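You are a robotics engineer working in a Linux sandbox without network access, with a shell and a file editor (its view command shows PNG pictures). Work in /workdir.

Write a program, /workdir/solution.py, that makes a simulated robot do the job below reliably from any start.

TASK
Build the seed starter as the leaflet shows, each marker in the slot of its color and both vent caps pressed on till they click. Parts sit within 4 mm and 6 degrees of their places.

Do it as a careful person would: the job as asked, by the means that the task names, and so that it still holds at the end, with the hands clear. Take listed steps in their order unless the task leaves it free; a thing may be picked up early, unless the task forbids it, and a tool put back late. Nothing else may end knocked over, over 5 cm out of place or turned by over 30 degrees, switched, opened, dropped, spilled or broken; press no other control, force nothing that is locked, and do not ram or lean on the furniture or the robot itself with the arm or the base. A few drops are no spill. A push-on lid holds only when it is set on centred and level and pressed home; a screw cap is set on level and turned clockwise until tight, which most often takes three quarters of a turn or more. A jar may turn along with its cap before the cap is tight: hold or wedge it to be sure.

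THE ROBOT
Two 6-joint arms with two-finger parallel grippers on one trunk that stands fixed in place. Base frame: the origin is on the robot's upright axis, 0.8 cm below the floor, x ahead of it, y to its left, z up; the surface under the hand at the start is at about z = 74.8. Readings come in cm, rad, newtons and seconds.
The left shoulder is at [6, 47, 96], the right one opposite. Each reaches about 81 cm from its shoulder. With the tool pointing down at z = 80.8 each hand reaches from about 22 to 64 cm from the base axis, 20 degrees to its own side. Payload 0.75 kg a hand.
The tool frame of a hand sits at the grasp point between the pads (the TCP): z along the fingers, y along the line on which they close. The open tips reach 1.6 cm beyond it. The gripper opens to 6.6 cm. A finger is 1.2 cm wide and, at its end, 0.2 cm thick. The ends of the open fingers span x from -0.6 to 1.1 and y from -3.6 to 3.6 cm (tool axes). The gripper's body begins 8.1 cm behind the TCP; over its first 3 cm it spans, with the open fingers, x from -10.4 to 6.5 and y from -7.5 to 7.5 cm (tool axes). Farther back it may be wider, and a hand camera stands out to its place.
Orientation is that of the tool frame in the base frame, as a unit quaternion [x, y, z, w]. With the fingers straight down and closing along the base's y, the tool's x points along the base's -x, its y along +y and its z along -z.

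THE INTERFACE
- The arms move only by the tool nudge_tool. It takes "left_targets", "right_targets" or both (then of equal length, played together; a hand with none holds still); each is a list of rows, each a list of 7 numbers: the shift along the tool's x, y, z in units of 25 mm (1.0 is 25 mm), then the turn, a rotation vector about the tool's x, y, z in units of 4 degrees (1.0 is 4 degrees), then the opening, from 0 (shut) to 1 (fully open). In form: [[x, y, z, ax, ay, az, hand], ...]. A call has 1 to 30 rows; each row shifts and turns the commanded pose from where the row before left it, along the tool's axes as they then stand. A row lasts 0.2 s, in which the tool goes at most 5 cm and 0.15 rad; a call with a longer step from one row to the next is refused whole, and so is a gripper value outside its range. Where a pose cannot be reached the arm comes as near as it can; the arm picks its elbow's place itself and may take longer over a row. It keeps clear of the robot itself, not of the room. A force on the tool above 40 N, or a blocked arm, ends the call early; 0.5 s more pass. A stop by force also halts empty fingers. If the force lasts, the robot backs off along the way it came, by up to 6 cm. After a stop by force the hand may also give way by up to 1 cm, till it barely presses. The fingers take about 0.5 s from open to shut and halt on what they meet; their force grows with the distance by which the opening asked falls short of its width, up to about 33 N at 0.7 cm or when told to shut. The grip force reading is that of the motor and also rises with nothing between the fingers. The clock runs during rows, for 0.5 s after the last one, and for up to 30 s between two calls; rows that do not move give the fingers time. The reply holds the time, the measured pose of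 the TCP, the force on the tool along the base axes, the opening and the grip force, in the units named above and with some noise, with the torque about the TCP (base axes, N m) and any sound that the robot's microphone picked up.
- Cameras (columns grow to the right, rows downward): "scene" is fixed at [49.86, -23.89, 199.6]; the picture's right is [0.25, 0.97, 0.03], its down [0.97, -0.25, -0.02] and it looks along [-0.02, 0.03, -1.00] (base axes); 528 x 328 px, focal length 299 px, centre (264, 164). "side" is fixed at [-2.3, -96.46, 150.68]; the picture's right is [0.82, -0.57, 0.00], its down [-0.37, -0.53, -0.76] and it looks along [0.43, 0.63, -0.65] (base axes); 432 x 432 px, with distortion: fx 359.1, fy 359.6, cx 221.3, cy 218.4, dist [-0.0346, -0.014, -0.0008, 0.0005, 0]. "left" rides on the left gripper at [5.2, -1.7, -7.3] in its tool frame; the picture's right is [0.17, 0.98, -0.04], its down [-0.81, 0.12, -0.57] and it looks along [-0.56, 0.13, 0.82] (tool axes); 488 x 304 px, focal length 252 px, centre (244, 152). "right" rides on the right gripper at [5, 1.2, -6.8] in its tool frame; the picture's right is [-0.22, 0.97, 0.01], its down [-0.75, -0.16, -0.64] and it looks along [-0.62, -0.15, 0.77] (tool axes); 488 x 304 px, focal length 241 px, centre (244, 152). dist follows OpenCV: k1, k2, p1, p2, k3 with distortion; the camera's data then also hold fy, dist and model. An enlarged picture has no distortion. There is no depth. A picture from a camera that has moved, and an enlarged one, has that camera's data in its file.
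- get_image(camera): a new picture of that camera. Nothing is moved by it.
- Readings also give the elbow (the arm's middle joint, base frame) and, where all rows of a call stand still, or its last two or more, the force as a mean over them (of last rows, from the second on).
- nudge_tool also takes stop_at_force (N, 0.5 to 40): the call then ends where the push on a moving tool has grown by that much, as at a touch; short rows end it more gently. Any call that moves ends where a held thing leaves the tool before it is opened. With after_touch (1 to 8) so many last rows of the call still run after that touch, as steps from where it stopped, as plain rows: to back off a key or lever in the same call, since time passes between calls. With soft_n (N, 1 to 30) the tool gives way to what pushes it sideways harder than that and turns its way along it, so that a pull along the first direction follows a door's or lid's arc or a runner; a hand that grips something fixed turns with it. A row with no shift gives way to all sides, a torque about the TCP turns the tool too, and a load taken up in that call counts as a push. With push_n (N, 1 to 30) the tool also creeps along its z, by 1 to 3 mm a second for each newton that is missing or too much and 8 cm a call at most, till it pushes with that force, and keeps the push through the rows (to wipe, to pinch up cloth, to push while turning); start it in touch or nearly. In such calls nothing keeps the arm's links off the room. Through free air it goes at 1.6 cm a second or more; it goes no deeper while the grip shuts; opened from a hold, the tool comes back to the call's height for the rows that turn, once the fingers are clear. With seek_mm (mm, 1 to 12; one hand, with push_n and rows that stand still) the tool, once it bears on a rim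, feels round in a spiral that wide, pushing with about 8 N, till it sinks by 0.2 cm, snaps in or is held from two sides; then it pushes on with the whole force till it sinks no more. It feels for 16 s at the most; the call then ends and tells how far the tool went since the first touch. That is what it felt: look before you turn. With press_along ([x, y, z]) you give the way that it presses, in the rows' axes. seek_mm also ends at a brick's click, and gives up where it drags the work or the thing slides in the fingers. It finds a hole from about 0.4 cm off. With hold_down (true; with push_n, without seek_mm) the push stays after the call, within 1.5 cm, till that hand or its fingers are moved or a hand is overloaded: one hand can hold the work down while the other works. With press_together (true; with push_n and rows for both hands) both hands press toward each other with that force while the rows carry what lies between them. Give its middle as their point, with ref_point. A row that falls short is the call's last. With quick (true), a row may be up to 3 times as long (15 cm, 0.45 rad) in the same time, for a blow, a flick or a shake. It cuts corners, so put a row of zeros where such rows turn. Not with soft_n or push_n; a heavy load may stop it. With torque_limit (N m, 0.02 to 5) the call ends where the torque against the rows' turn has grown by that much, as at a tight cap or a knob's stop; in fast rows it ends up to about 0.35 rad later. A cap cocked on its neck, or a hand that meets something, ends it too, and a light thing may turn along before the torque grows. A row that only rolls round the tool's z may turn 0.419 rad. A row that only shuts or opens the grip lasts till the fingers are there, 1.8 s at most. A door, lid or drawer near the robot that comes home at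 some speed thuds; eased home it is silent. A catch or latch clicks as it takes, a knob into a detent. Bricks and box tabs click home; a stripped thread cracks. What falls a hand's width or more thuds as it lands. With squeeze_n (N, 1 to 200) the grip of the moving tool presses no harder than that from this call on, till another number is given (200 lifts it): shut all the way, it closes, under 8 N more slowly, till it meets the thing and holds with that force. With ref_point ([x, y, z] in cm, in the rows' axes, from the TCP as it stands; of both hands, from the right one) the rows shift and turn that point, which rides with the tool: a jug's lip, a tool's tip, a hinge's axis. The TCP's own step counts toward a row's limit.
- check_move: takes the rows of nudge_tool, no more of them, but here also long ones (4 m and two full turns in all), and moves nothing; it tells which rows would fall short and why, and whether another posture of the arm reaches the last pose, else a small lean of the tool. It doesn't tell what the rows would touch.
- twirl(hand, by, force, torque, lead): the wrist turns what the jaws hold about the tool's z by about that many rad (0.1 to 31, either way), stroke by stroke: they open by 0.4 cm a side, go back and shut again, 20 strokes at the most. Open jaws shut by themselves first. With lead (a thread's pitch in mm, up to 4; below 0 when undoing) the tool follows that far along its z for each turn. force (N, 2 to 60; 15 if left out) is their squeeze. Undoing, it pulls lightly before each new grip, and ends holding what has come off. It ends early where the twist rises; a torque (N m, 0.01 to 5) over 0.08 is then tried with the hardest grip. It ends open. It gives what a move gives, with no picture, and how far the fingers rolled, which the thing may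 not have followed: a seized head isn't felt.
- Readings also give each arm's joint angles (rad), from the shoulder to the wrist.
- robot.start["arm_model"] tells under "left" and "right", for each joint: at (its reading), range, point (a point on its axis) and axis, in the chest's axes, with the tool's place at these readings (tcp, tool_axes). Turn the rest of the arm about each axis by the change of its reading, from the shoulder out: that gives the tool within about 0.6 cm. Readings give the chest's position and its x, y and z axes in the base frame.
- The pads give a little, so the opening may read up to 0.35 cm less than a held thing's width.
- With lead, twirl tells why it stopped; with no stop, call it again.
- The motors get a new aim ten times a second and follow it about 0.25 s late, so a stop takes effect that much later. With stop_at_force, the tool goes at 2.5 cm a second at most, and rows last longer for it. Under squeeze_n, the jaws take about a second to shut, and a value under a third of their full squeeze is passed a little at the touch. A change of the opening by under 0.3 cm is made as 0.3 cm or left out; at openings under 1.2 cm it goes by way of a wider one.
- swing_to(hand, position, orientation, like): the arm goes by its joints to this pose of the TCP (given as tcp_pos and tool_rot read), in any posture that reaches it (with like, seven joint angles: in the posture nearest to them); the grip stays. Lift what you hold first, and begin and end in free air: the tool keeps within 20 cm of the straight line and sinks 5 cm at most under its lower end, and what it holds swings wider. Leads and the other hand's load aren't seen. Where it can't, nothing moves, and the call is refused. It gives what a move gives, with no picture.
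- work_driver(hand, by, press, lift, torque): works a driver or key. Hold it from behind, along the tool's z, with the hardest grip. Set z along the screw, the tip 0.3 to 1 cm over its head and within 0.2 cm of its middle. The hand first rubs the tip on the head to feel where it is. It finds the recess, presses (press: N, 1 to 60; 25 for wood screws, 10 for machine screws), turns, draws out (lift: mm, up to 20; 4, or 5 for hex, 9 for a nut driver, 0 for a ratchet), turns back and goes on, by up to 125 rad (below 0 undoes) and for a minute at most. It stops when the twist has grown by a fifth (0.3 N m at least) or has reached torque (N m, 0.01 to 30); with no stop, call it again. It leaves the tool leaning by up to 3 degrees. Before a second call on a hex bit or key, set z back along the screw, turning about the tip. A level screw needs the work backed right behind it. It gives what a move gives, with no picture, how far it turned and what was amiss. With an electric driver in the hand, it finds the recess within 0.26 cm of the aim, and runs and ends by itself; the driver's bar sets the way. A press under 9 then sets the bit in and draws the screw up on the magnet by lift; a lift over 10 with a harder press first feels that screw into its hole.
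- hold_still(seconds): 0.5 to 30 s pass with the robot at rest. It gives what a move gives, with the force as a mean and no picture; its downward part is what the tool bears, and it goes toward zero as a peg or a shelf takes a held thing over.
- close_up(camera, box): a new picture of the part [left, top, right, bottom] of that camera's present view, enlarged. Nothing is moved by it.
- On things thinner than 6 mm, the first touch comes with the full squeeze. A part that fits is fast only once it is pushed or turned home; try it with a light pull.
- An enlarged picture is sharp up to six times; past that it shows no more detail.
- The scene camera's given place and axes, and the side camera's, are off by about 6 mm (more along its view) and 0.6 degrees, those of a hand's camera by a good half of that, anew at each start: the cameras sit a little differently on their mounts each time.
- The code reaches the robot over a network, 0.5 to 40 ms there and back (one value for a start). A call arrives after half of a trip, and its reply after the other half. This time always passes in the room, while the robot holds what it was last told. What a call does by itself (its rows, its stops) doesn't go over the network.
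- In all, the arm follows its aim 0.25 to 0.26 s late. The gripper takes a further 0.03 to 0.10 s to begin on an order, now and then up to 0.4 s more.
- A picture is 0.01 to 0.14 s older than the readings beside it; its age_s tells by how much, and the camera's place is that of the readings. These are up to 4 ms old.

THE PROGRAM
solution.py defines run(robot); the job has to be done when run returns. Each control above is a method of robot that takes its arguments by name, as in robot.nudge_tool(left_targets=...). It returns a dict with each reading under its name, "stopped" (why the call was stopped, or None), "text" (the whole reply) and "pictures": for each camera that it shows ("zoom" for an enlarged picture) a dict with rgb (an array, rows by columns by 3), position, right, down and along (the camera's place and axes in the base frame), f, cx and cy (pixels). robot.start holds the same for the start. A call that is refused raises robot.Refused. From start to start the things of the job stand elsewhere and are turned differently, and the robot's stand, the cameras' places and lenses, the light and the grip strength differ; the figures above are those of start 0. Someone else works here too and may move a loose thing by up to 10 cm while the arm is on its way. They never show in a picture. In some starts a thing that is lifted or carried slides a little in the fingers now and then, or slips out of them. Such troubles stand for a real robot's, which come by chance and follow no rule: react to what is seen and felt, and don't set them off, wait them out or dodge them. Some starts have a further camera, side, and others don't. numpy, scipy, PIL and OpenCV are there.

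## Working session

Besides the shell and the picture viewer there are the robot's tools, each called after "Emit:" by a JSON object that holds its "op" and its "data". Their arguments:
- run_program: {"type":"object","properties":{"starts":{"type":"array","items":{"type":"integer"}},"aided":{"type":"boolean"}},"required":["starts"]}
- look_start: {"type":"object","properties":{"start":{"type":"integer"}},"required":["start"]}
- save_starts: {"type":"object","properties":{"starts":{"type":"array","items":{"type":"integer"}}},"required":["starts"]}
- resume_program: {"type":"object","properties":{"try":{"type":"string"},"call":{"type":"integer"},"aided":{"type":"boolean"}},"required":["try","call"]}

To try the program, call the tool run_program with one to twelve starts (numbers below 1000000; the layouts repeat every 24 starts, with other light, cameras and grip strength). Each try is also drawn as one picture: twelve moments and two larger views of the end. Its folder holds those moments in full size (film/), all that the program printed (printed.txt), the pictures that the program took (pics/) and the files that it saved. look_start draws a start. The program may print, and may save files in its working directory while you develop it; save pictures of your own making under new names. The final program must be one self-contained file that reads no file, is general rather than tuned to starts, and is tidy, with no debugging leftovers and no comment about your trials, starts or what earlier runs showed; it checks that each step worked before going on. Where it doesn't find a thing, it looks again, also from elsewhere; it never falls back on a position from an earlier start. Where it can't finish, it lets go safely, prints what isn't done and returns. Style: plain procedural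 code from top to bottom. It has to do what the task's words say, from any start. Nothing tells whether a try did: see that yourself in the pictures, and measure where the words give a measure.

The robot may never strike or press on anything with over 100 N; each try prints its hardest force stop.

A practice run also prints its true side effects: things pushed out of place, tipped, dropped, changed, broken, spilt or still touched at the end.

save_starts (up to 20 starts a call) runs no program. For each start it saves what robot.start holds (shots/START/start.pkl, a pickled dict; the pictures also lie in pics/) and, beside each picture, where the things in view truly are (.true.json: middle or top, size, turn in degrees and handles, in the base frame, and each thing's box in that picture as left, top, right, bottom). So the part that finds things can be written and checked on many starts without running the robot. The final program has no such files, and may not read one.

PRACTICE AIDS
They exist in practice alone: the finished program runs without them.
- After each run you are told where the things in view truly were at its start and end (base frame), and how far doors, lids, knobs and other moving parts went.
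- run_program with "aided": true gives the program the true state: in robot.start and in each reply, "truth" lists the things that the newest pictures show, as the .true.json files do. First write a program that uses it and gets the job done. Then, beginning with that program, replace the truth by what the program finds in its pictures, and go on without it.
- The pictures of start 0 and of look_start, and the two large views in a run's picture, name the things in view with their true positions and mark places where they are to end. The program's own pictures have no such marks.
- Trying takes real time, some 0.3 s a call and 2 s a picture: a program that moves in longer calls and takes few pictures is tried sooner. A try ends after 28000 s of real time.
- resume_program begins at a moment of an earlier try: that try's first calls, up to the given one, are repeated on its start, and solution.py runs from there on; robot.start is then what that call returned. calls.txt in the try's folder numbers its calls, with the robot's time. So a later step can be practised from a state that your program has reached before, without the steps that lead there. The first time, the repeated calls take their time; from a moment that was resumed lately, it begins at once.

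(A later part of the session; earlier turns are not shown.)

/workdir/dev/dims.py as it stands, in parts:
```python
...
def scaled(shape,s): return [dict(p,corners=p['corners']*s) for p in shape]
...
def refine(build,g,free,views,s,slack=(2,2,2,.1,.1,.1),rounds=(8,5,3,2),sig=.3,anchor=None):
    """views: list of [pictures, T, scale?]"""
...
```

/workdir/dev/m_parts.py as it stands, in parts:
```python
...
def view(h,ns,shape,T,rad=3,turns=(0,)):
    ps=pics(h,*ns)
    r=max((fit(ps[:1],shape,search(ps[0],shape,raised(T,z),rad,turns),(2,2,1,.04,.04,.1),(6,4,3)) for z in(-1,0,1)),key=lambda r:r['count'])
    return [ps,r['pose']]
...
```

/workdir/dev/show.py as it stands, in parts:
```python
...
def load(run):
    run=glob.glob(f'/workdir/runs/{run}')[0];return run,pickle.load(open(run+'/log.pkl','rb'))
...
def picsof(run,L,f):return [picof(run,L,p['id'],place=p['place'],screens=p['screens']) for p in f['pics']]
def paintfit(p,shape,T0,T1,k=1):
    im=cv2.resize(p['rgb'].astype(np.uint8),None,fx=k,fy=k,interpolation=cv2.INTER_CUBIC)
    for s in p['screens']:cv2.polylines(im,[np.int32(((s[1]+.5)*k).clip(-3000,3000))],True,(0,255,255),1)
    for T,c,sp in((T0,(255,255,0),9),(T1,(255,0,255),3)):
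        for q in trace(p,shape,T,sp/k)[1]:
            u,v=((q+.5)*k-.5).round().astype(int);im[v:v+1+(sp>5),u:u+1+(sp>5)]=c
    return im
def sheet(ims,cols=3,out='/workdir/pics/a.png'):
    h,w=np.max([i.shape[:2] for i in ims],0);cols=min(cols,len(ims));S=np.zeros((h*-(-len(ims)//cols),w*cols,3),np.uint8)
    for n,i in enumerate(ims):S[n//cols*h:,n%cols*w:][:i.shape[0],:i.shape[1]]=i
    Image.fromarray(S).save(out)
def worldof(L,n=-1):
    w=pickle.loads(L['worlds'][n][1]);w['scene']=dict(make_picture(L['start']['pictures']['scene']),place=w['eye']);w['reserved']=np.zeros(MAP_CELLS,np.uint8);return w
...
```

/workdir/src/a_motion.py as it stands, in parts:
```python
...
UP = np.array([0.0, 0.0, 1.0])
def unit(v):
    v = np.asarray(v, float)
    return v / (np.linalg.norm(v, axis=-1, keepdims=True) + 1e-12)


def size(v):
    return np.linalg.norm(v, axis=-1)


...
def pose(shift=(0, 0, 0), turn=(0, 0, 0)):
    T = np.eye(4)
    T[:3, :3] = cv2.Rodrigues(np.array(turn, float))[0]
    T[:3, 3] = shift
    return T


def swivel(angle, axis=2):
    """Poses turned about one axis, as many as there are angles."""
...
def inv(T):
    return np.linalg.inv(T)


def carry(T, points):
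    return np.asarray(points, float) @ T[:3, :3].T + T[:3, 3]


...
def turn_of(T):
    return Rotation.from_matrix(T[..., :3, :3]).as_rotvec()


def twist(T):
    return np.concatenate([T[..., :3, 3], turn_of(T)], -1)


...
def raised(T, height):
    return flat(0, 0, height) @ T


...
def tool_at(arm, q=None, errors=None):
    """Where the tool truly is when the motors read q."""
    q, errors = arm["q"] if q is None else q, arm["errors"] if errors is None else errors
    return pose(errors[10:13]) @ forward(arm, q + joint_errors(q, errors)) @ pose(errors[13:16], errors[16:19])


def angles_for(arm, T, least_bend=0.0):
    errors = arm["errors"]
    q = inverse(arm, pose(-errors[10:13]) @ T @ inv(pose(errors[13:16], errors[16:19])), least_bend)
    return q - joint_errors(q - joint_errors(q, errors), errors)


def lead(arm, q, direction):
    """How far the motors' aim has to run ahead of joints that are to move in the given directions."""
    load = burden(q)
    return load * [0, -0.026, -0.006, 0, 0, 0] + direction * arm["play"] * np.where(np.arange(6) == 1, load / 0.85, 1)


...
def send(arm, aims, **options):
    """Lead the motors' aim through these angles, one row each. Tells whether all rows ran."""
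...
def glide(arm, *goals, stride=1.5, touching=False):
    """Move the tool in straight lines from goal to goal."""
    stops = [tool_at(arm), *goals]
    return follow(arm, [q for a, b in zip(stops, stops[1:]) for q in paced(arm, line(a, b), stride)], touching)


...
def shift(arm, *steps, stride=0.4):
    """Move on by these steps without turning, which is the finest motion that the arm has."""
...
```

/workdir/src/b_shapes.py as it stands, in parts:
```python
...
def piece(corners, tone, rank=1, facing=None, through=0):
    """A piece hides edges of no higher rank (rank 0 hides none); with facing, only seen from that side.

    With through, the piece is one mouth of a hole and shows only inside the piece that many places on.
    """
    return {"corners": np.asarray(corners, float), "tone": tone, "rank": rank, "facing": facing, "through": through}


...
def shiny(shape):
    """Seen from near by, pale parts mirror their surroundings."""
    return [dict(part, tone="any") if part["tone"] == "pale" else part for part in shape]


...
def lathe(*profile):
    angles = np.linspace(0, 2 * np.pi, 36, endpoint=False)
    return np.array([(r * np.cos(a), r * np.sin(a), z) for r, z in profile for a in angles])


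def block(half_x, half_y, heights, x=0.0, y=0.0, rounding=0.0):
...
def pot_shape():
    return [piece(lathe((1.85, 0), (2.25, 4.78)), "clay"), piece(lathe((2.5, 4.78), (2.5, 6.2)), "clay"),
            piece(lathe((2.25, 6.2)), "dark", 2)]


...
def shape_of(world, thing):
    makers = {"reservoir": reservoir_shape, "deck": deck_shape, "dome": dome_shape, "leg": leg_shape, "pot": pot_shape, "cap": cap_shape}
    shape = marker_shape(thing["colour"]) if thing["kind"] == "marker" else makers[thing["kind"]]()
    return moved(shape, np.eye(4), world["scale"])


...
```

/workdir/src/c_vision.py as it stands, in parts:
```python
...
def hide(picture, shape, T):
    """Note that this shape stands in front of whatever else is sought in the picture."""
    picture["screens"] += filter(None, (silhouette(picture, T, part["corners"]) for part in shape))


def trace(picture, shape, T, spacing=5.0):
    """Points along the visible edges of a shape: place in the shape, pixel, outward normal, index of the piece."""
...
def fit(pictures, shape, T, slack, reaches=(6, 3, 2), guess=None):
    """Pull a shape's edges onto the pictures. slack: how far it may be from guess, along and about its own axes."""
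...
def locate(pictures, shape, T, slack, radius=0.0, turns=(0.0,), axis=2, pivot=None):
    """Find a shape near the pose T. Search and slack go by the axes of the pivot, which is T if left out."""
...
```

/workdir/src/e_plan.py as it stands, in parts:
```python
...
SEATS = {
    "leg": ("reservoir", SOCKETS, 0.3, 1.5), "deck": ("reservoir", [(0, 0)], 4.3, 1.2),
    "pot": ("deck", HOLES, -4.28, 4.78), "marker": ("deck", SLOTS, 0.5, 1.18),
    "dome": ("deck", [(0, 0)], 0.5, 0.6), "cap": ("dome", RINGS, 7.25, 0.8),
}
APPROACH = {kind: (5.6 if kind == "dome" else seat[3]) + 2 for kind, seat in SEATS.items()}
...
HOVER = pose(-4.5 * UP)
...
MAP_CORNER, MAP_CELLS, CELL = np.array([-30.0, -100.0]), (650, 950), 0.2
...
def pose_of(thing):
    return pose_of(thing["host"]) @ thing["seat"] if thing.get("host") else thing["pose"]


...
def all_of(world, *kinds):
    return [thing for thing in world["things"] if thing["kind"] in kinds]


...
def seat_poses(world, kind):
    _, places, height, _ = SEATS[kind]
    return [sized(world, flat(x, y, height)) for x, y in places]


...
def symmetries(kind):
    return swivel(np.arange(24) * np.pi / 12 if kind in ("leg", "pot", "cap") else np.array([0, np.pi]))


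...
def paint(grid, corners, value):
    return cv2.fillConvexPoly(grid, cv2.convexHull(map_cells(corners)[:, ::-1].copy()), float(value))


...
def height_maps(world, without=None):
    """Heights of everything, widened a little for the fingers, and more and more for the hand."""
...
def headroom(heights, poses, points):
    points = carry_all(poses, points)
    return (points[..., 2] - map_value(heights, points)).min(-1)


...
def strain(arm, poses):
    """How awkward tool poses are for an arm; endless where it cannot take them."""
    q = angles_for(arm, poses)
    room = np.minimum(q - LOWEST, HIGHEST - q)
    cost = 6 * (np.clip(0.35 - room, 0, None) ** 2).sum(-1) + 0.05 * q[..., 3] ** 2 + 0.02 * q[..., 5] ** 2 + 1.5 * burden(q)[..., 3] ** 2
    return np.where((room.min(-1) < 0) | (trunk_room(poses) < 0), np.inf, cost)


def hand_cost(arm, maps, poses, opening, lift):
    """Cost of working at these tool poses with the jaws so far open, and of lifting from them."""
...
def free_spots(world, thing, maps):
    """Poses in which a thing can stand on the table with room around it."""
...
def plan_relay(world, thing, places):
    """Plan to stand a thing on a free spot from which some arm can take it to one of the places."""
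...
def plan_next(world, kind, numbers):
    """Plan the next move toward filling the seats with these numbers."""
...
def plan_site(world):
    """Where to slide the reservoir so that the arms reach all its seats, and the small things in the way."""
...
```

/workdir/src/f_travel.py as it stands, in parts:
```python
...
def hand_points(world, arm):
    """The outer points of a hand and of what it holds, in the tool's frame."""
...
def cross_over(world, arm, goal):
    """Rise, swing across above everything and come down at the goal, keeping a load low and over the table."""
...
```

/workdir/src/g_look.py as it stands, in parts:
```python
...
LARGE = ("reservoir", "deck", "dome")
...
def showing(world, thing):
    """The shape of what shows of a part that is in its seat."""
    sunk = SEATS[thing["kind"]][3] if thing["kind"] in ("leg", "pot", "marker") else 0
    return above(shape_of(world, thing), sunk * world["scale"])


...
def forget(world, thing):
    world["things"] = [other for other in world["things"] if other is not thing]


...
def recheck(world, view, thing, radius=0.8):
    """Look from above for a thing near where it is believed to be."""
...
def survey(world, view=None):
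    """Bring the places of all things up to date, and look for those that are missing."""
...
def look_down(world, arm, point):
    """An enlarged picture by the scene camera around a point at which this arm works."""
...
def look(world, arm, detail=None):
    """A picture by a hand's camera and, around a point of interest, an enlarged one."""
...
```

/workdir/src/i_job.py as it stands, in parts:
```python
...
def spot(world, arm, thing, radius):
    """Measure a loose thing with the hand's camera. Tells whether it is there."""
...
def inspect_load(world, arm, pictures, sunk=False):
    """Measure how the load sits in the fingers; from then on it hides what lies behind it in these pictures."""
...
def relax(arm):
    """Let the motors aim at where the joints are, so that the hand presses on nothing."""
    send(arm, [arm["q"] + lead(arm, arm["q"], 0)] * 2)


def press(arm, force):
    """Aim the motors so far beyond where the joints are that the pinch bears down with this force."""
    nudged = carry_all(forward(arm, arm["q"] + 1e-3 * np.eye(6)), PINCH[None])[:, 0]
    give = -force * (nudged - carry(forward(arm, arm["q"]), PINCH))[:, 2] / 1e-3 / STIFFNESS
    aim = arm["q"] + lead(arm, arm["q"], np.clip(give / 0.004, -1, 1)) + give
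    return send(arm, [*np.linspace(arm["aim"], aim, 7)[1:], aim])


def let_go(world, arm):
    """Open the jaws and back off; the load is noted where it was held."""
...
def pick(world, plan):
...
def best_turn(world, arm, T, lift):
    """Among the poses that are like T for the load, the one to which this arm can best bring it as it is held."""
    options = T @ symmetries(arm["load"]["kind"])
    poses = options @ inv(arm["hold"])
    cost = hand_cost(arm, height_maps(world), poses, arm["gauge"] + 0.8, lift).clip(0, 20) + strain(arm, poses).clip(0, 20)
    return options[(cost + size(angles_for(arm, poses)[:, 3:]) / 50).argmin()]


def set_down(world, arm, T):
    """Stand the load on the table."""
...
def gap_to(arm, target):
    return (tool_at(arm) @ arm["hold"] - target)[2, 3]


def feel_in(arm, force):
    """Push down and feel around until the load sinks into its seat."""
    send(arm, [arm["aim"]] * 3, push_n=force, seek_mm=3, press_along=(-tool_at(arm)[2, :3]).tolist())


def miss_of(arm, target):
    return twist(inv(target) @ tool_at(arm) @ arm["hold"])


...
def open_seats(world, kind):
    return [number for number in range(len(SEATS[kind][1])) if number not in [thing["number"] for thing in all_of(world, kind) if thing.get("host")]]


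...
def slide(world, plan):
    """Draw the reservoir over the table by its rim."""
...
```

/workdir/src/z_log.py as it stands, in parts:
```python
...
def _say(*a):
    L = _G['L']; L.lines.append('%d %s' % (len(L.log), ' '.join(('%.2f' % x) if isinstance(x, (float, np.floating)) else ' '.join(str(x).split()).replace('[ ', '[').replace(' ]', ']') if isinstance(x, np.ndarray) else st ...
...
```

View /workdir/pics/a.png

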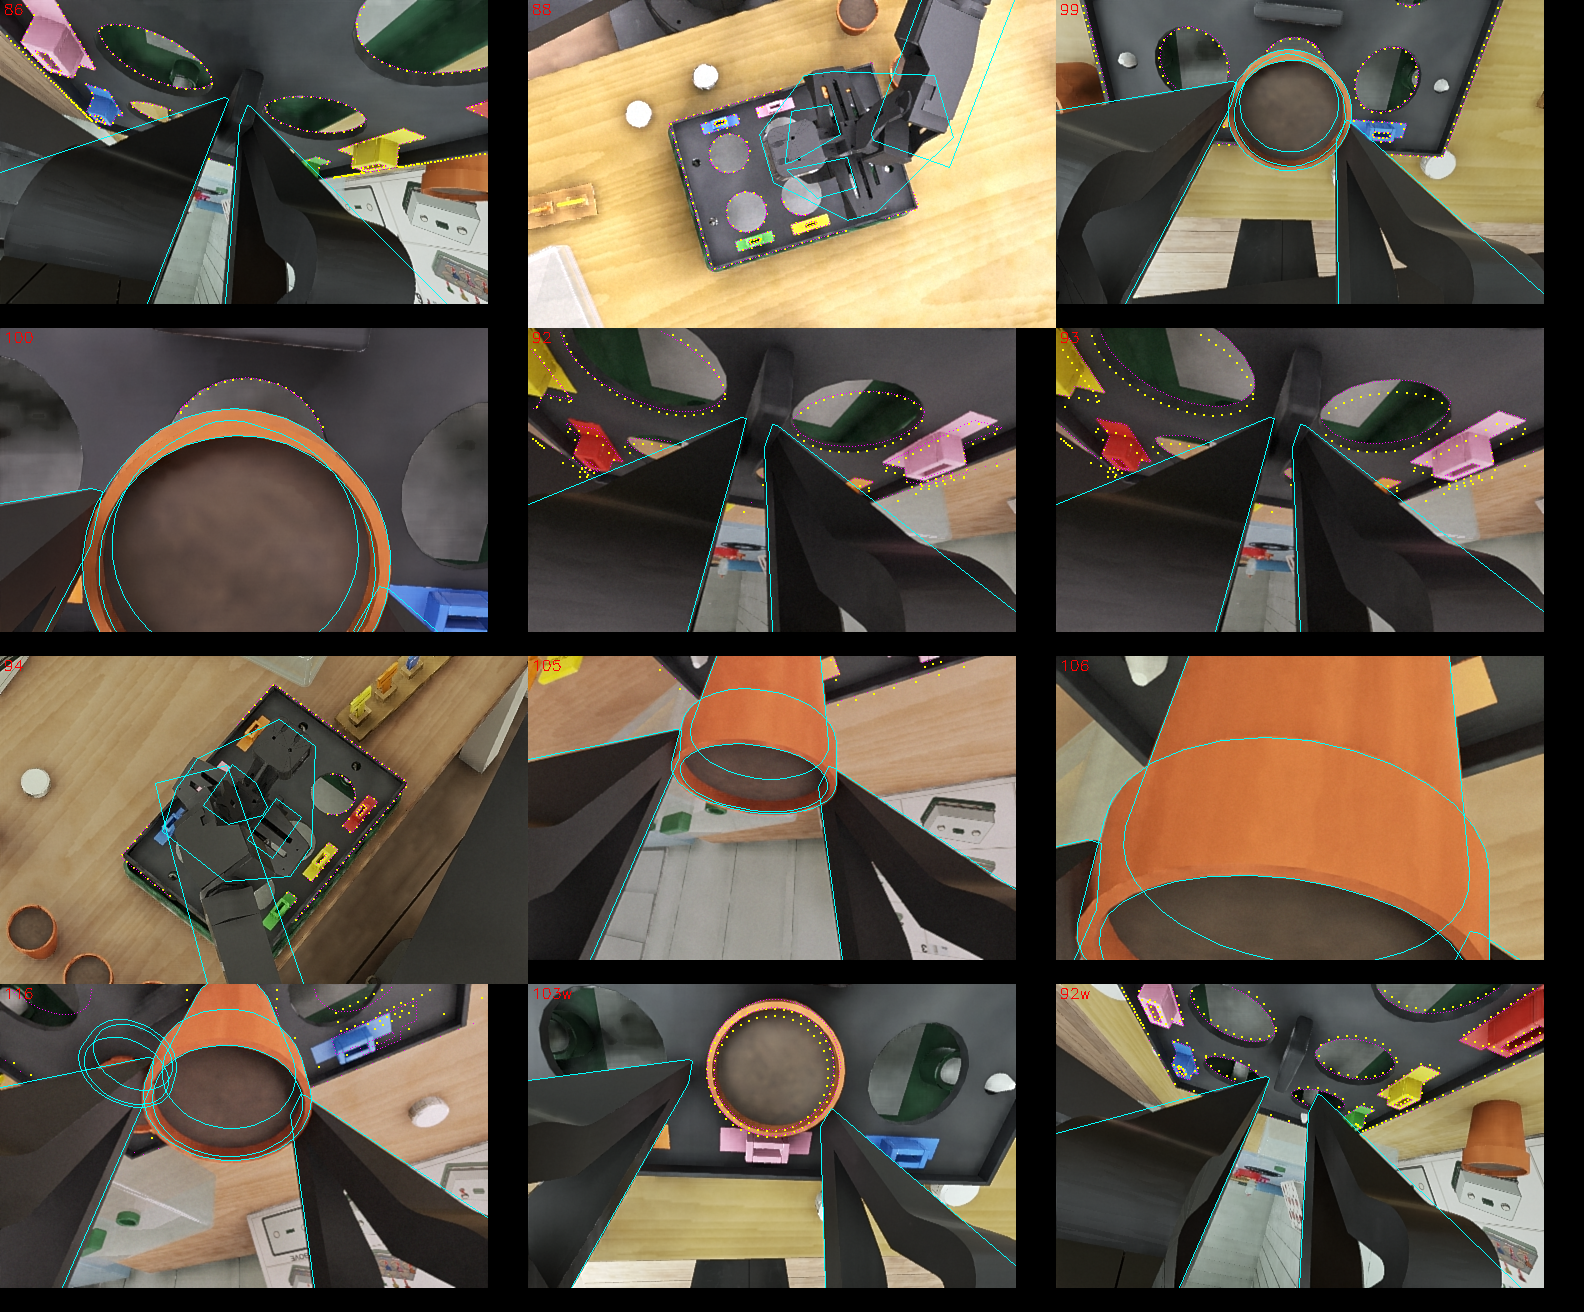

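```bash
cd /workdir/dev; cat > j9.py <<'E'
from show import *
def build(g):return [piece(lathe((g['r0'], 0), (g['r1'], g['z1'])), "clay"), piece(lathe((2.5, g['z1']), (2.5, 6.2)), "clay"),
            piece(lathe((g['rs'], g['zs'])), "dark", 2,through=1),piece(lathe((2.3,6.2)),None,0)]
V=[]
for r in('025_start2','025_start6'):
    run,L=load(r);w=worldof(L)
    for f in L['fits']:
        if f['who'] in('spot',) and f['shape'][0]['tone']=='clay':V.append([picsof(run,L,f),f['r']['pose'],w['scale']])
g=refine(build,dict(r0=1.85,r1=2.25,z1=4.78,rs=2.2,zs=5.5),['r0','r1','z1','rs','zs'],V,1,slack=(.3,.3,.1,.01,.01,.001),rounds=(5,3,2,2))
print([round(fit(v[0],scaled(build(g),v[2]),v[1],[.01]*6,(2,))['share'],2) for v in V])
sheet([paintfit(v[0][0],scaled(build(g),v[2]),v[1],v[1]) for v in V[:6:2]])
E
python3 j9.py
```

```text
r0=1.837(18) r1=2.282(21) z1=4.861(33) rs=2.373(8) zs=5.681(13) | med [0.25 0.33 0.75 0.57 0.35 0.48 0.44 0.28 0.26 0.46 0.33]
[np.float64(0.98), np.float64(0.95), np.float64(0.21), np.float64(0.66), np.float64(0.84), np.float64(0.88), np.float64(0.86), np.float64(0.92), np.float64(0.95), np.float64(0.84), np.float64(0.89)]
```

View /workdir/pics/a.png

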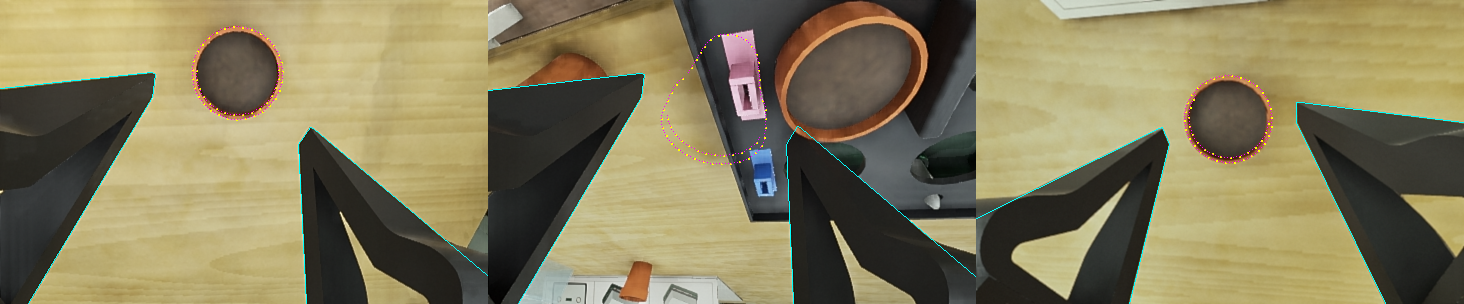

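```bash
cd /workdir && ./ed <<'E'
ed('a', '''        if reply["stopped"] or "out of reach" in reply["text"]:''', '''        if reply["stopped"] or "out of reach" in reply["text"] or "push_n" in options:''',
 ('def follow', '    """Take the joints'), '''def anchor(arm):
    """In free air the motors' aim cannot be farther from the joints than their friction allows."""
    arm["aim"] = np.clip(arm["aim"], arm["q"] + lead(arm, arm["q"], -1), arm["q"] + lead(arm, arm["q"], 1))


def follow(arm, path, touching=False):
''', '''        arm["aim"] = np.clip(arm["aim"], arm["q"] + lead(arm, arm["q"], -1), arm["q"] + lead(arm, arm["q"], 1))
    return done''', '''        anchor(arm)
    return done''')
ed('b', ('def pot_shape', 'def marker_shape'), '''def pot_shape():
    return [piece(lathe((1.84, 0), (2.28, 4.85)), "clay"), piece(lathe((2.5, 4.85), (2.5, 6.2)), "clay"),
            piece(lathe((2.33, 5.65)), "dark", 2, through=1), piece(lathe((2.33, 6.2)), "dark", 2, through=-1)]


''')
ed('e', '[(0, 0)], 4.3, 1.2)', '[(0, 0)], 4.35, 1.2)', 'HOLES, -4.28, 4.78)', 'HOLES, -3.87, 4.37)',
 '((x, 9.1, 1.9), 0, 0.8,', '((x, 9.1, 1.9), 0, 0.6,', 'crosswise, 0.8, abs(y)', 'crosswise, 0.6, abs(y)',
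 '[thing for thing in world["things"] if thing is not reservoir], inv(ways)', '[thing for thing in world["things"] if thing is not reservoir and not thing.get("host")], inv(ways)')
ed('g', 'view = dict(view, screens=[])', 'view = dict(view, screens=list(view["screens"]))')
ed('i', '''    shift(arm, tool_at(arm)[:3, :3] @ HOVER[:3, 3], stride=1.0)
''', '''    glide(arm, tool_at(arm) @ HOVER)
''',
 ('def seat_from_above', 'def gap_to'), '''def seat_from_above(world, arm, host, seat):
    """Measure a large load, which hides its seat from the hand, with the help of the scene camera."""
    if not inspect_load(world, arm, look(world, arm)):
        return None
    held, shape = tool_at(arm) @ arm["hold"], shape_of(world, arm["load"])
    picture = look_down(world, arm, (held + pose_of(host))[:3, 3] / 2)
    found = locate([picture], shape, held, (0.3, 0.3, 0.01, 0.001, 0.001, 0.02), 0.6)
    seen = found["pose"] if found["share"] > 0.4 else held
    hide(picture, shape, seen)
    return held @ inv(seen) @ pose_of(host) @ seat if recheck(world, picture, host) else None


''',
 ('def lower_into', 'def place('), '''def lower_into(world, arm, target, depth):
    """Come in slantwise, which takes up the joints' play, then go down; on a rim, feel for the way in."""
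    mouth = raised(target, depth + 0.2)
    outward = unit((mouth[:3, 3] - arm["shoulder"]) * [1, 1, 0])
    slant = 0.3 * (outward + np.cross(UP, outward)) - 0.5 * UP
    far, near = [pose(-share * slant) @ mouth @ inv(arm["hold"]) for share in (2.2, 1)]
    if not (step_over(world, arm, far) and glide(arm, near, stride=0.7)):
        return False
    _say('   slant', miss_of(arm, target))
    bite = max(0.55, depth / 3)
    if not shift(arm, (mouth - tool_at(arm) @ arm["hold"])[:3, 3], -(0.2 + bite) * UP):
        return False
    _say('   down', depth - bite, miss_of(arm, target), arm["force"].round())
    if gap_to(arm, target) < depth - bite / 2:
        shift(arm, -(depth - bite + 0.4) * UP)
        _say('   down', 0, miss_of(arm, target), arm["force"].round())
    for _ in range(3):
        level = gap_to(arm, target)
        if level > 0.25:
            feel_in(arm, 10)
            _say('   felt', miss_of(arm, target), arm["force"].round())
            if gap_to(arm, target) > level - 0.15:
                break
    return gap_to(arm, target) < 0.3


def lookout(world, arm, target):
    """A tool pose near the seat at which the load leaves the seat, or the part that has it, in view."""
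    kind = arm["load"]["kind"]
    goal = raised(target, APPROACH[kind]) @ inv(arm["hold"])
    if kind in LARGE:
        inward = unit((arm["shoulder"] - goal[:3, 3]) * [1, 1, 0])
        options = [pose(7 * carry(swivel(turn), inward)) @ goal for turn in (0, 0.8, -0.8, 1.6, -1.6)]
    else:
        mouth, backward = carry(target, SEATS[kind][3] * UP), unit(goal[:3, 0] * [1, 1, 0])
        options = [pose(distance * backward) @ goal for distance in np.arange(0.4, 9)]
        options = [T for T in options if unit(carry(inv(T @ arm["mount"]), mouth))[1] > -0.3] or options[-1:]
    goal = next((T for T in options if np.isfinite(strain(arm, T))), goal)
    return raised(goal, max(0, 0.8 - headroom(height_maps(world)[1], goal, hand_points(world, arm))))


def line_up(world, arm, host, seat):
    """Hold the load near its seat and measure both. Gives the seat's pose as this arm sees it."""
    target, measure = None, seat_from_above if arm["load"]["kind"] in LARGE else seat_from_hand
    for _ in range(3):
        before = pose_of(host) @ seat @ inv(arm["hold"])
        if not step_over(world, arm, lookout(world, arm, pose_of(host) @ seat)):
            return None
        target = measure(world, arm, host, seat)
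        if target is None:
            recheck(world, look_down(world, arm, pose_of(host)[:3, 3]), host, 12)
        elif size(twist(inv(before) @ target @ inv(arm["hold"])) * [1, 1, 1, 12, 12, 12]) < 1:
            break
    return target


''',
 ('def place(', 'def open_seats'), '''def place(world, arm, number):
    thing, kind = arm["load"], arm["load"]["kind"]
    host, depth = all_of(world, SEATS[kind][0])[0], SEATS[kind][3] * world["scale"]
    seat = inv(pose_of(host)) @ best_turn(world, arm, pose_of(host) @ seat_poses(world, kind)[number], APPROACH[kind])
    for _ in range(4):
        target = line_up(world, arm, host, seat)
        if target is None:
            return False
        if lower_into(world, arm, target, depth):
            inspect_load(world, arm, look(world, arm), sunk=True)
            _say('   seated', miss_of(arm, target))
            if gap_to(arm, target) < 0.4:
                break
        relax(arm)
        if not glide(arm, raised(tool_at(arm), max(0, APPROACH[kind] - gap_to(arm, target))), stride=0.9):
            return False
    else:
        return False
    if kind == "cap":
        for force in (15, 22, 30):
            press(arm, force)
            _say('   pressed', miss_of(arm, target), arm["force"].round())
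    let_go(world, arm)
    locate(look(world, arm, target[:3, 3] + depth * UP), shiny(showing(world, thing)), target, (0.1, 0.1, 1, 0.05, 0.05, 0.01))
    thing.update(host=host, seat=seat, number=number)
    return True


''',
 ('def carry_out', 'def slide'), '''def put_back(world, arm):
    """Stand whatever the hand still holds on the nearest free spot."""
    if arm["load"] and (arm["width"] < arm["gauge"] - 0.6 or not (inspect_load(world, arm, look(world, arm)) or arm["width"] > 0.2)):
        arm["load"] = None
    if arm["load"]:
        maps = height_maps(world)
        spots = free_spots(world, arm["load"], maps)
        poses = spots[:, None] @ symmetries(arm["load"]["kind"]) @ inv(arm["hold"])
        cost = hand_cost(arm, maps, poses, arm["gauge"] + 1.8, 3).min(1).clip(0, 20) + size((spots - tool_at(arm))[:, :2, 3]) / 30
        if not (len(spots) and set_down(world, arm, spots[cost.argmin()])):
            send(arm, [angles_for(arm, raised(tool_at(arm), world["table"] + 2 - tool_at(arm)[2, 3]))], stop_at_force=12)
            forget(world, let_go(world, arm))


def carry_out(world, plan):
    arm = plan["arm"]
    done = (pick(world, plan) and glide(arm, raised(tool_at(arm), 2.6), stride=0.9) and inspect_load(world, arm, look(world, arm))
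            and (set_down(world, arm, plan["place"]) if plan["number"] is None else place(world, arm, plan["number"])))
    if not done:
        put_back(world, arm)
    return done


''',
 ('def bring_within_reach', ''), '''def bring_within_reach(world):
    """Slide the reservoir to where the arms reach all its seats, clearing the way first. Tells whether it was there already."""
    here = all_of(world, "reservoir")[0]["pose"]
    plan = None if size(here[:2, 3] - world["site"]) < 2 else plan_site(world)
    world["reserved"][:] = 0
    if not plan:
        world["site"] = here[:2, 3]
        return True
    for T in plan["way"]:
        paint(world["reserved"], carry(T, block(15, 11.5, [0])), 1)
    for thing in plan["blocking"]:
        relay = plan_relay(world, thing, [raised(plan["way"][-1], 8)])
        if not (np.isfinite(relay["cost"]) and carry_out(world, relay)):
            return False
    if slide(world, plan):
        world["site"] = plan["way"][-1][:2, 3]
    return False


def fill_seats(world, kind):
    for _ in range(6):
        survey(world)
        if kind in ("leg", "deck") and not bring_within_reach(world):
            continue
        while open_seats(world, kind):
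            plan = plan_next(world, kind, open_seats(world, kind))
            if not (plan and carry_out(world, plan)):
                break
        else:
            return True
    return False


''')
ed('f', 'def park(', '''def step_over(world, arm, goal):
    """Go straight to a goal that is about above or below the tool, else across."""
    tool = tool_at(arm)
    near = size((goal - tool)[:2, 3]) + 8 * size(turn_of(inv(tool) @ goal)) < 2.2
    return glide(arm, goal, stride=1.2) if near else cross_over(world, arm, goal)


def park(''')
ed('y', '"reserved": np.zeros(MAP_CELLS, np.uint8)}', '"reserved": np.zeros(MAP_CELLS, np.uint8), "site": np.full(2, np.inf)}')
ed('z', "'prior', size(world['errors']),", "'prior', size(world['errors']), 'tool', world['errors'][13:16], world['errors'][32:35],")
E
./mk; cat > t <<'E'
#!/bin/bash
# t RUN_START from-pattern [lines] [exclude]
sed -n "/${2:-CAL}/,\$p" /workdir/runs/${1/_/_start}/trace.txt | grep -v "${4:-sight}" | cut -c1-${W:-150} | head -n ${3:-60} | sed -E 's/(-?)0\.([0-9])/\1.\2/g; s/-?0\. /0 /g; s/-?0\.\]/0]/g; s/ +/ /g; s/inspect_load/load/; s/seat_from_//; s/; the commanded pose is now the measured one/ SYNC/; s/\.\]/]/g; s/([0-9])\. /\1 /g'
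E
chmod +x t
```

```text
(no output)
```

Emit:
{"op": "run_program", "data": {"starts": [1,2,6]}}

```text
start 1: the program ran to its end; ended at 172 s after 105 calls; force stops 0; side effects: none; picture: runs/026_start1/film.png
truly, at the start (base frame, cm): water reservoir middle [55.4, -1.9, 75.2], turned 21.0 degrees; deck leg middle [45.5, -17.0, 76.2], turned -149.0 degrees; deck leg middle [38.4, -14.7, 76.2], turned -141.0 degrees; deck leg middle [39.0, -39.8, 76.2], turned -147.0 degrees; deck leg middle [38.0, -32.1, 76.2], turned -177.0 degrees; pot deck middle [64.5, 32.2, 75.0], turned -69.0 degrees; sown pot middle [33.6, 25.9, 76.7], turned 4.0 degrees; tomato marker middle [44.8, -36.7, 77.2], turned -69.0 degrees; sown pot middle [47.1, 26.7, 76.7], turned -57.0 degrees; squash marker middle [40.5, -25.6, 77.2], turned -69.0 degrees; sown pot middle [29.0, 38.0, 76.7], turned -142.0 degrees; basil marker middle [47.4, -44.2, 77.2], turned -69.0 degrees; sown pot middle [48.4, 17.0, 76.7], turned 171.0 degrees; carrot marker middle [41.9, -29.3, 77.2], turned -69.0 degrees; sown pot middle [36.5, 14.7, 76.7], turned -12.0 degrees; radish marker middle [45.9, -40.5, 77.2], turned -69.0 degrees
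truly, at the end (base frame, cm): water reservoir middle [45.6, -3.5, 75.2], turned 21.0 degrees; deck leg middle [45.5, -17.0, 76.2], turned -149.0 degrees; deck leg middle [49.9, -18.7, 76.2], turned -140.0 degrees; deck leg middle [39.0, -39.8, 76.2], turned -147.0 degrees; deck leg middle [38.0, -32.1, 76.2], turned -177.0 degrees; pot deck middle [64.5, 32.2, 75.0], turned -69.0 degrees; sown pot middle [33.6, 25.9, 76.7], turned 4.0 degrees; tomato marker middle [44.8, -36.7, 77.2], turned -69.0 degrees; sown pot middle [47.1, 26.7, 76.7], turned -57.0 degrees; squash marker middle [40.5, -25.6, 77.2], turned -69.0 degrees; sown pot middle [29.0, 38.0, 76.7], turned -142.0 degrees; basil marker middle [47.4, -44.2, 77.2], turned -69.0 degrees; sown pot middle [48.4, 17.0, 76.7], turned 171.0 degrees; carrot marker middle [41.9, -29.3, 77.2], turned -69.0 degrees; sown pot middle [36.5, 14.7, 76.7], turned -12.0 degrees; radish marker middle [45.9, -40.5, 77.2], turned -69.0 degrees

start 2: the program ran to its end; ended at 139 s after 83 calls; force stops 0; side effects: none; picture: runs/026_start2/film.png
truly, at the start (base frame, cm): water reservoir middle [44.3, -9.4, 76.0], turned -110.0 degrees; deck leg middle [37.9, -52.7, 77.0], turned 111.0 degrees; deck leg middle [31.4, -1.4, 77.0], turned -83.0 degrees; deck leg middle [26.9, -25.6, 77.0], turned -137.0 degrees; deck leg middle [35.9, -26.1, 77.0], turned -24.0 degrees; pot deck middle [66.0, 20.7, 75.8], turned 1.0 degrees; sown pot middle [40.2, 8.8, 77.5], turned -101.0 degrees; tomato marker middle [32.7, -42.6, 78.0], turned -105.0 degrees; sown pot middle [35.1, 30.2, 77.5], turned 158.0 degrees; squash marker middle [35.7, -31.3, 78.0], turned -105.0 degrees; sown pot middle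 [31.7, 17.2, 77.5], turned -30.0 degrees; basil marker middle [30.5, -50.0, 78.0], turned -105.0 degrees; sown pot middle [61.4, -16.8, 77.5], turned 52.0 degrees; carrot marker middle [34.7, -35.0, 78.0], turned -105.0 degrees; sown pot middle [31.3, 6.8, 77.5], turned 161.0 degrees; radish marker middle [31.5, -46.3, 78.0], turned -103.0 degrees
truly, at the end (base frame, cm): water reservoir middle [43.1, -8.5, 76.0], turned -100.0 degrees; deck leg middle [37.9, -52.7, 77.0], turned 111.0 degrees; deck leg middle [31.4, -1.4, 77.0], turned -83.0 degrees; deck leg middle [26.9, -25.6, 77.0], turned -137.0 degrees; deck leg middle [35.9, -26.1, 77.0], turned -24.0 degrees; pot deck middle [66.0, 20.7, 75.8], turned 1.0 degrees; sown pot middle [40.2, 8.8, 77.5], turned -101.0 degrees; tomato marker middle [32.7, -42.6, 78.0], turned -105.0 degrees; sown pot middle [35.1, 30.2, 77.5], turned 158.0 degrees; squash marker middle [35.7, -31.3, 78.0], turned -105.0 degrees; sown pot middle [31.7, 17.2, 77.5], turned -30.0 degrees; basil marker middle [30.5, -50.0, 78.0], turned -105.0 degrees; sown pot middle [61.4, -16.8, 77.5], turned 52.0 degrees; carrot marker middle [34.7, -35.0, 78.0], turned -105.0 degrees; sown pot middle [31.3, 6.8, 77.5], turned 161.0 degrees; radish marker middle [31.5, -46.3, 78.0], turned -103.0 degrees

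start 6: the program ran to its end; ended at 133 s after 77 calls; force stops 0; side effects: none; picture: runs/026_start6/film.png
truly, at the start (base frame, cm): water reservoir middle [47.6, 4.3, 75.7], turned -110.0 degrees; deck leg middle [38.1, -28.8, 76.8], turned -152.0 degrees; deck leg middle [59.9, -4.2, 76.8], turned 46.0 degrees; deck leg middle [26.1, -26.5, 76.8], turned 68.0 degrees; deck leg middle [25.2, -17.4, 76.8], turned 34.0 degrees; pot deck middle [71.3, 37.4, 75.5], turned 178.0 degrees; sown pot middle [37.4, 20.5, 77.3], turned 75.0 degrees; tomato marker middle [31.0, -28.6, 77.9], turned -108.0 degrees; sown pot middle [54.2, 24.6, 77.3], turned -5.0 degrees; squash marker middle [35.0, -16.1, 77.9], turned -108.0 degrees; sown pot middle [47.1, 36.3, 77.3], turned -115.0 degrees; basil marker middle [28.0, -36.8, 77.9], turned -108.0 degrees; sown pot middle [46.1, 26.4, 77.3], turned -90.0 degrees; carrot marker middle [33.6, -20.3, 77.9], turned -108.0 degrees; sown pot middle [49.8, 51.5, 77.3], turned 66.0 degrees; radish marker middle [29.3, -32.7, 77.9], turned -108.0 degrees
truly, at the end (base frame, cm): water reservoir middle [47.6, 4.3, 75.7], turned -110.0 degrees; deck leg middle [38.1, -28.8, 76.8], turned -152.0 degrees; deck leg middle [59.9, -4.2, 76.8], turned 46.0 degrees; deck leg middle [26.1, -26.5, 76.8], turned 68.0 degrees; deck leg middle [25.2, -17.4, 76.8], turned 34.0 degrees; pot deck middle [71.3, 37.4, 75.5], turned 178.0 degrees; sown pot middle [39.0, 25.2, 77.3], turned 92.0 degrees; tomato marker middle [31.0, -28.6, 77.9], turned -108.0 degrees; sown pot middle [54.2, 24.6, 77.3], turned -5.0 degrees; squash marker middle [35.0, -16.1, 77.9], turned -108.0 degrees; sown pot middle [47.1,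 36.3, 77.3], turned -115.0 degrees; basil marker middle [28.0, -36.8, 77.9], turned -108.0 degrees; sown pot middle [46.1, 26.4, 77.3], turned -90.0 degrees; carrot marker middle [33.6, -20.3, 77.9], turned -108.0 degrees; sown pot middle [49.8, 51.5, 77.3], turned 66.0 degrees; radish marker middle [29.3, -32.7, 77.9], turned -108.0 degrees
```

```bash
cd /workdir && ./ed <<'E'
ed('y', 'bring_within_reach(world) and all(', 'all(')
E
./mk; ./t 026_6; grep -h CAL runs/026*/trace.txt; python3 dev/show.py 026_6 $(grep spot runs/026_start6/trace.txt | sed 's/.*fit#\([0-9]*\).*/\1/')
```

```text
68 CAL table 73.99 scale 1.0485 prior 3.20 tool [.14 .18 .66] [-.27 -.2 -.62] res [0 1 2 2 1 1 2 1 1 4 1 2 2 5 4 4 4 5]
68 PICK pot left [37 21] lean .13 w 5.24 to None
70 fit#36 spot .97 118 [-.07 -.02 -.08] [.2 .1 0]
72 fit#37 spot 1.00 148 [-.02 .04 -.01] [.2 0 0]
74 picked width 5.11
76 fit#38 load .99 149 [.05 -.14 .03] [-.5 .2 0]
77 TEXT stop 8 (left hand): the held thing left the tool SYNC
77 set_down FAILED
77 put_back FAILED
77 END real 127 cpu 25
63 CAL table 73.66 scale 0.9500 prior 4.36 tool [0.37 -0.11 0.4] [-0.38 -0.48 0.06] res [1 2 1 1 0 1 3 1 1 1 2 3 3 2 3 2 2 2]
69 CAL table 74.56 scale 0.9291 prior 2.70 tool [0.3 0.24 0.6] [-0.04 0.34 -0.26] res [1 2 2 3 2 2 1 1 1 5 3 1 2 2 1 3 2 5]
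68 CAL table 73.99 scale 1.0485 prior 3.20 tool [0.14 0.18 0.66] [-0.27 -0.2 -0.62] res [0 1 2 2 1 1 2 1 1 4 1 2 2 5 4 4 4 5]
```

Emit:
{"op": "run_program", "data": {"starts": [1,2,6]}}

```text
start 1: the program ran to its end; ended at 946 s after 655 calls; force stops 2, the hardest at 40 N; side effects: none; picture: runs/027_start1/film.png
truly, at the start (base frame, cm): water reservoir middle [55.4, -1.9, 75.2], turned 21.0 degrees; deck leg middle [45.5, -17.0, 76.2], turned -149.0 degrees; deck leg middle [38.4, -14.7, 76.2], turned -141.0 degrees; deck leg middle [39.0, -39.8, 76.2], turned -147.0 degrees; deck leg middle [38.0, -32.1, 76.2], turned -177.0 degrees; pot deck middle [64.5, 32.2, 75.0], turned -69.0 degrees; sown pot middle [33.6, 25.9, 76.7], turned 4.0 degrees; tomato marker middle [44.8, -36.7, 77.2], turned -69.0 degrees; sown pot middle [47.1, 26.7, 76.7], turned -57.0 degrees; squash marker middle [40.5, -25.6, 77.2], turned -69.0 degrees; sown pot middle [29.0, 38.0, 76.7], turned -142.0 degrees; basil marker middle [47.4, -44.2, 77.2], turned -69.0 degrees; sown pot middle [48.4, 17.0, 76.7], turned 171.0 degrees; carrot marker middle [41.9, -29.3, 77.2], turned -69.0 degrees; sown pot middle [36.5, 14.7, 76.7], turned -12.0 degrees; radish marker middle [45.9, -40.5, 77.2], turned -69.0 degrees
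truly, at the end (base frame, cm): water reservoir middle [44.7, -3.1, 75.2], turned 23.0 degrees; deck leg middle [36.5, -10.2, 76.6], turned -148.0 degrees; deck leg middle [34.0, -3.9, 76.6], turned -93.0 degrees; deck leg middle [55.5, -2.3, 76.6], turned -58.0 degrees; deck leg middle [52.9, 4.0, 76.6], turned -95.0 degrees; pot deck middle [44.7, -3.1, 79.1], turned -157.0 degrees; sown pot middle [46.1, -6.1, 77.1], turned -58.0 degrees; tomato marker middle [57.8, -8.9, 73.9], turned -52.0 degrees; sown pot middle [43.5, 0.0, 77.1], turned -76.0 degrees; squash marker middle [47.3, -9.7, 81.1], turned 23.0 degrees; sown pot middle [40.1, -8.6, 77.1], turned 104.0 degrees; basil marker middle [41.3, -11.7, 81.0], turned 23.0 degrees; sown pot middle [49.4, 2.7, 77.1], turned 171.0 degrees; carrot marker middle [51.8, 11.3, 73.9], turned 107.0 degrees; sown pot middle [52.1, -3.6, 77.1], turned -4.0 degrees; radish marker middle [49.0, 17.3, 73.9], turned 10.0 degrees

start 2: the program ran to its end; ended at 986 s after 658 calls; force stops 1, the hardest at 40 N; side effects: none; picture: runs/027_start2/film.png
truly, at the start (base frame, cm): water reservoir middle [44.3, -9.4, 76.0], turned -110.0 degrees; deck leg middle [37.9, -52.7, 77.0], turned 111.0 degrees; deck leg middle [31.4, -1.4, 77.0], turned -83.0 degrees; deck leg middle [26.9, -25.6, 77.0], turned -137.0 degrees; deck leg middle [35.9, -26.1, 77.0], turned -24.0 degrees; pot deck middle [66.0, 20.7, 75.8], turned 1.0 degrees; sown pot middle [40.2, 8.8, 77.5], turned -101.0 degrees; tomato marker middle [32.7, -42.6, 78.0], turned -105.0 degrees; sown pot middle [35.1, 30.2, 77.5], turned 158.0 degrees; squash marker middle [35.7, -31.3, 78.0], turned -105.0 degrees; sown pot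 middle [31.7, 17.2, 77.5], turned -30.0 degrees; basil marker middle [30.5, -50.0, 78.0], turned -105.0 degrees; sown pot middle [61.4, -16.8, 77.5], turned 52.0 degrees; carrot marker middle [34.7, -35.0, 78.0], turned -105.0 degrees; sown pot middle [31.3, 6.8, 77.5], turned 161.0 degrees; radish marker middle [31.5, -46.3, 78.0], turned -103.0 degrees
truly, at the end (base frame, cm): water reservoir middle [43.7, -7.4, 76.0], turned -102.0 degrees; deck leg middle [42.5, 3.1, 77.4], turned 122.0 degrees; deck leg middle [49.1, 1.7, 77.4], turned -74.0 degrees; deck leg middle [45.0, -17.9, 77.4], turned -58.0 degrees; deck leg middle [38.4, -16.5, 77.4], turned -21.0 degrees; pot deck middle [43.8, -7.4, 79.9], turned -102.0 degrees; sown pot middle [39.2, -12.8, 77.9], turned -147.0 degrees; tomato marker middle [51.5, -2.6, 81.7], turned 78.0 degrees; sown pot middle [42.0, -0.6, 77.9], turned 105.0 degrees; squash marker middle [50.5, -11.2, 79.9], turned 147.0 degrees; sown pot middle [48.5, -1.8, 77.9], turned -75.0 degrees; basil marker middle [49.2, -13.9, 81.6], turned -102.0 degrees; sown pot middle [45.8, -14.2, 77.9], turned 33.0 degrees; carrot marker middle [38.8, 0.2, 81.7], turned -102.0 degrees; sown pot middle [47.2, -8.0, 77.9], turned 123.0 degrees; radish marker middle [39.8, -8.0, 80.9], turned -107.0 degrees

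start 6: the program ran to its end; ended at 950 s after 620 calls; force stops 0; side effects: ss pot4 is still touched; picture: runs/027_start6/film.png
truly, at the start (base frame, cm): water reservoir middle [47.6, 4.3, 75.7], turned -110.0 degrees; deck leg middle [38.1, -28.8, 76.8], turned -152.0 degrees; deck leg middle [59.9, -4.2, 76.8], turned 46.0 degrees; deck leg middle [26.1, -26.5, 76.8], turned 68.0 degrees; deck leg middle [25.2, -17.4, 76.8], turned 34.0 degrees; pot deck middle [71.3, 37.4, 75.5], turned 178.0 degrees; sown pot middle [37.4, 20.5, 77.3], turned 75.0 degrees; tomato marker middle [31.0, -28.6, 77.9], turned -108.0 degrees; sown pot middle [54.2, 24.6, 77.3], turned -5.0 degrees; squash marker middle [35.0, -16.1, 77.9], turned -108.0 degrees; sown pot middle [47.1, 36.3, 77.3], turned -115.0 degrees; basil marker middle [28.0, -36.8, 77.9], turned -108.0 degrees; sown pot middle [46.1, 26.4, 77.3], turned -90.0 degrees; carrot marker middle [33.6, -20.3, 77.9], turned -108.0 degrees; sown pot middle [49.8, 51.5, 77.3], turned 66.0 degrees; radish marker middle [29.3, -32.7, 77.9], turned -108.0 degrees
truly, at the end (base frame, cm): water reservoir middle [44.4, 2.0, 75.7], turned -119.0 degrees; deck leg middle [35.7, -6.1, 77.2], turned -112.0 degrees; deck leg middle [46.7, 13.6, 77.2], turned 50.0 degrees; deck leg middle [42.3, -9.7, 77.2], turned 105.0 degrees; deck leg middle [53.3, 9.9, 77.2], turned 33.0 degrees; pot deck middle [44.6, 2.0, 80.0], turned 61.0 degrees; sown pot middle [39.6, -1.9, 81.0], turned 158.0 degrees; tomato marker middle [31.0, -28.6, 77.9], turned -108.0 degrees; sown pot middle [47.7, 0.1, 77.8], turned 16.0 degrees; squash marker middle [35.0, -16.1, 77.9], turned -108.0 degrees; sown pot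 middle [44.9, 9.9, 77.8], turned -93.0 degrees; basil marker middle [28.0, -36.8, 77.9], turned -108.0 degrees; sown pot middle [51.4, 6.1, 77.8], turned -117.0 degrees; carrot marker middle [33.6, -20.3, 77.9], turned -108.0 degrees; sown pot middle [35.7, 5.9, 88.3], turned 61.0 degrees; radish marker middle [29.3, -32.7, 77.9], turned -108.0 degrees
```

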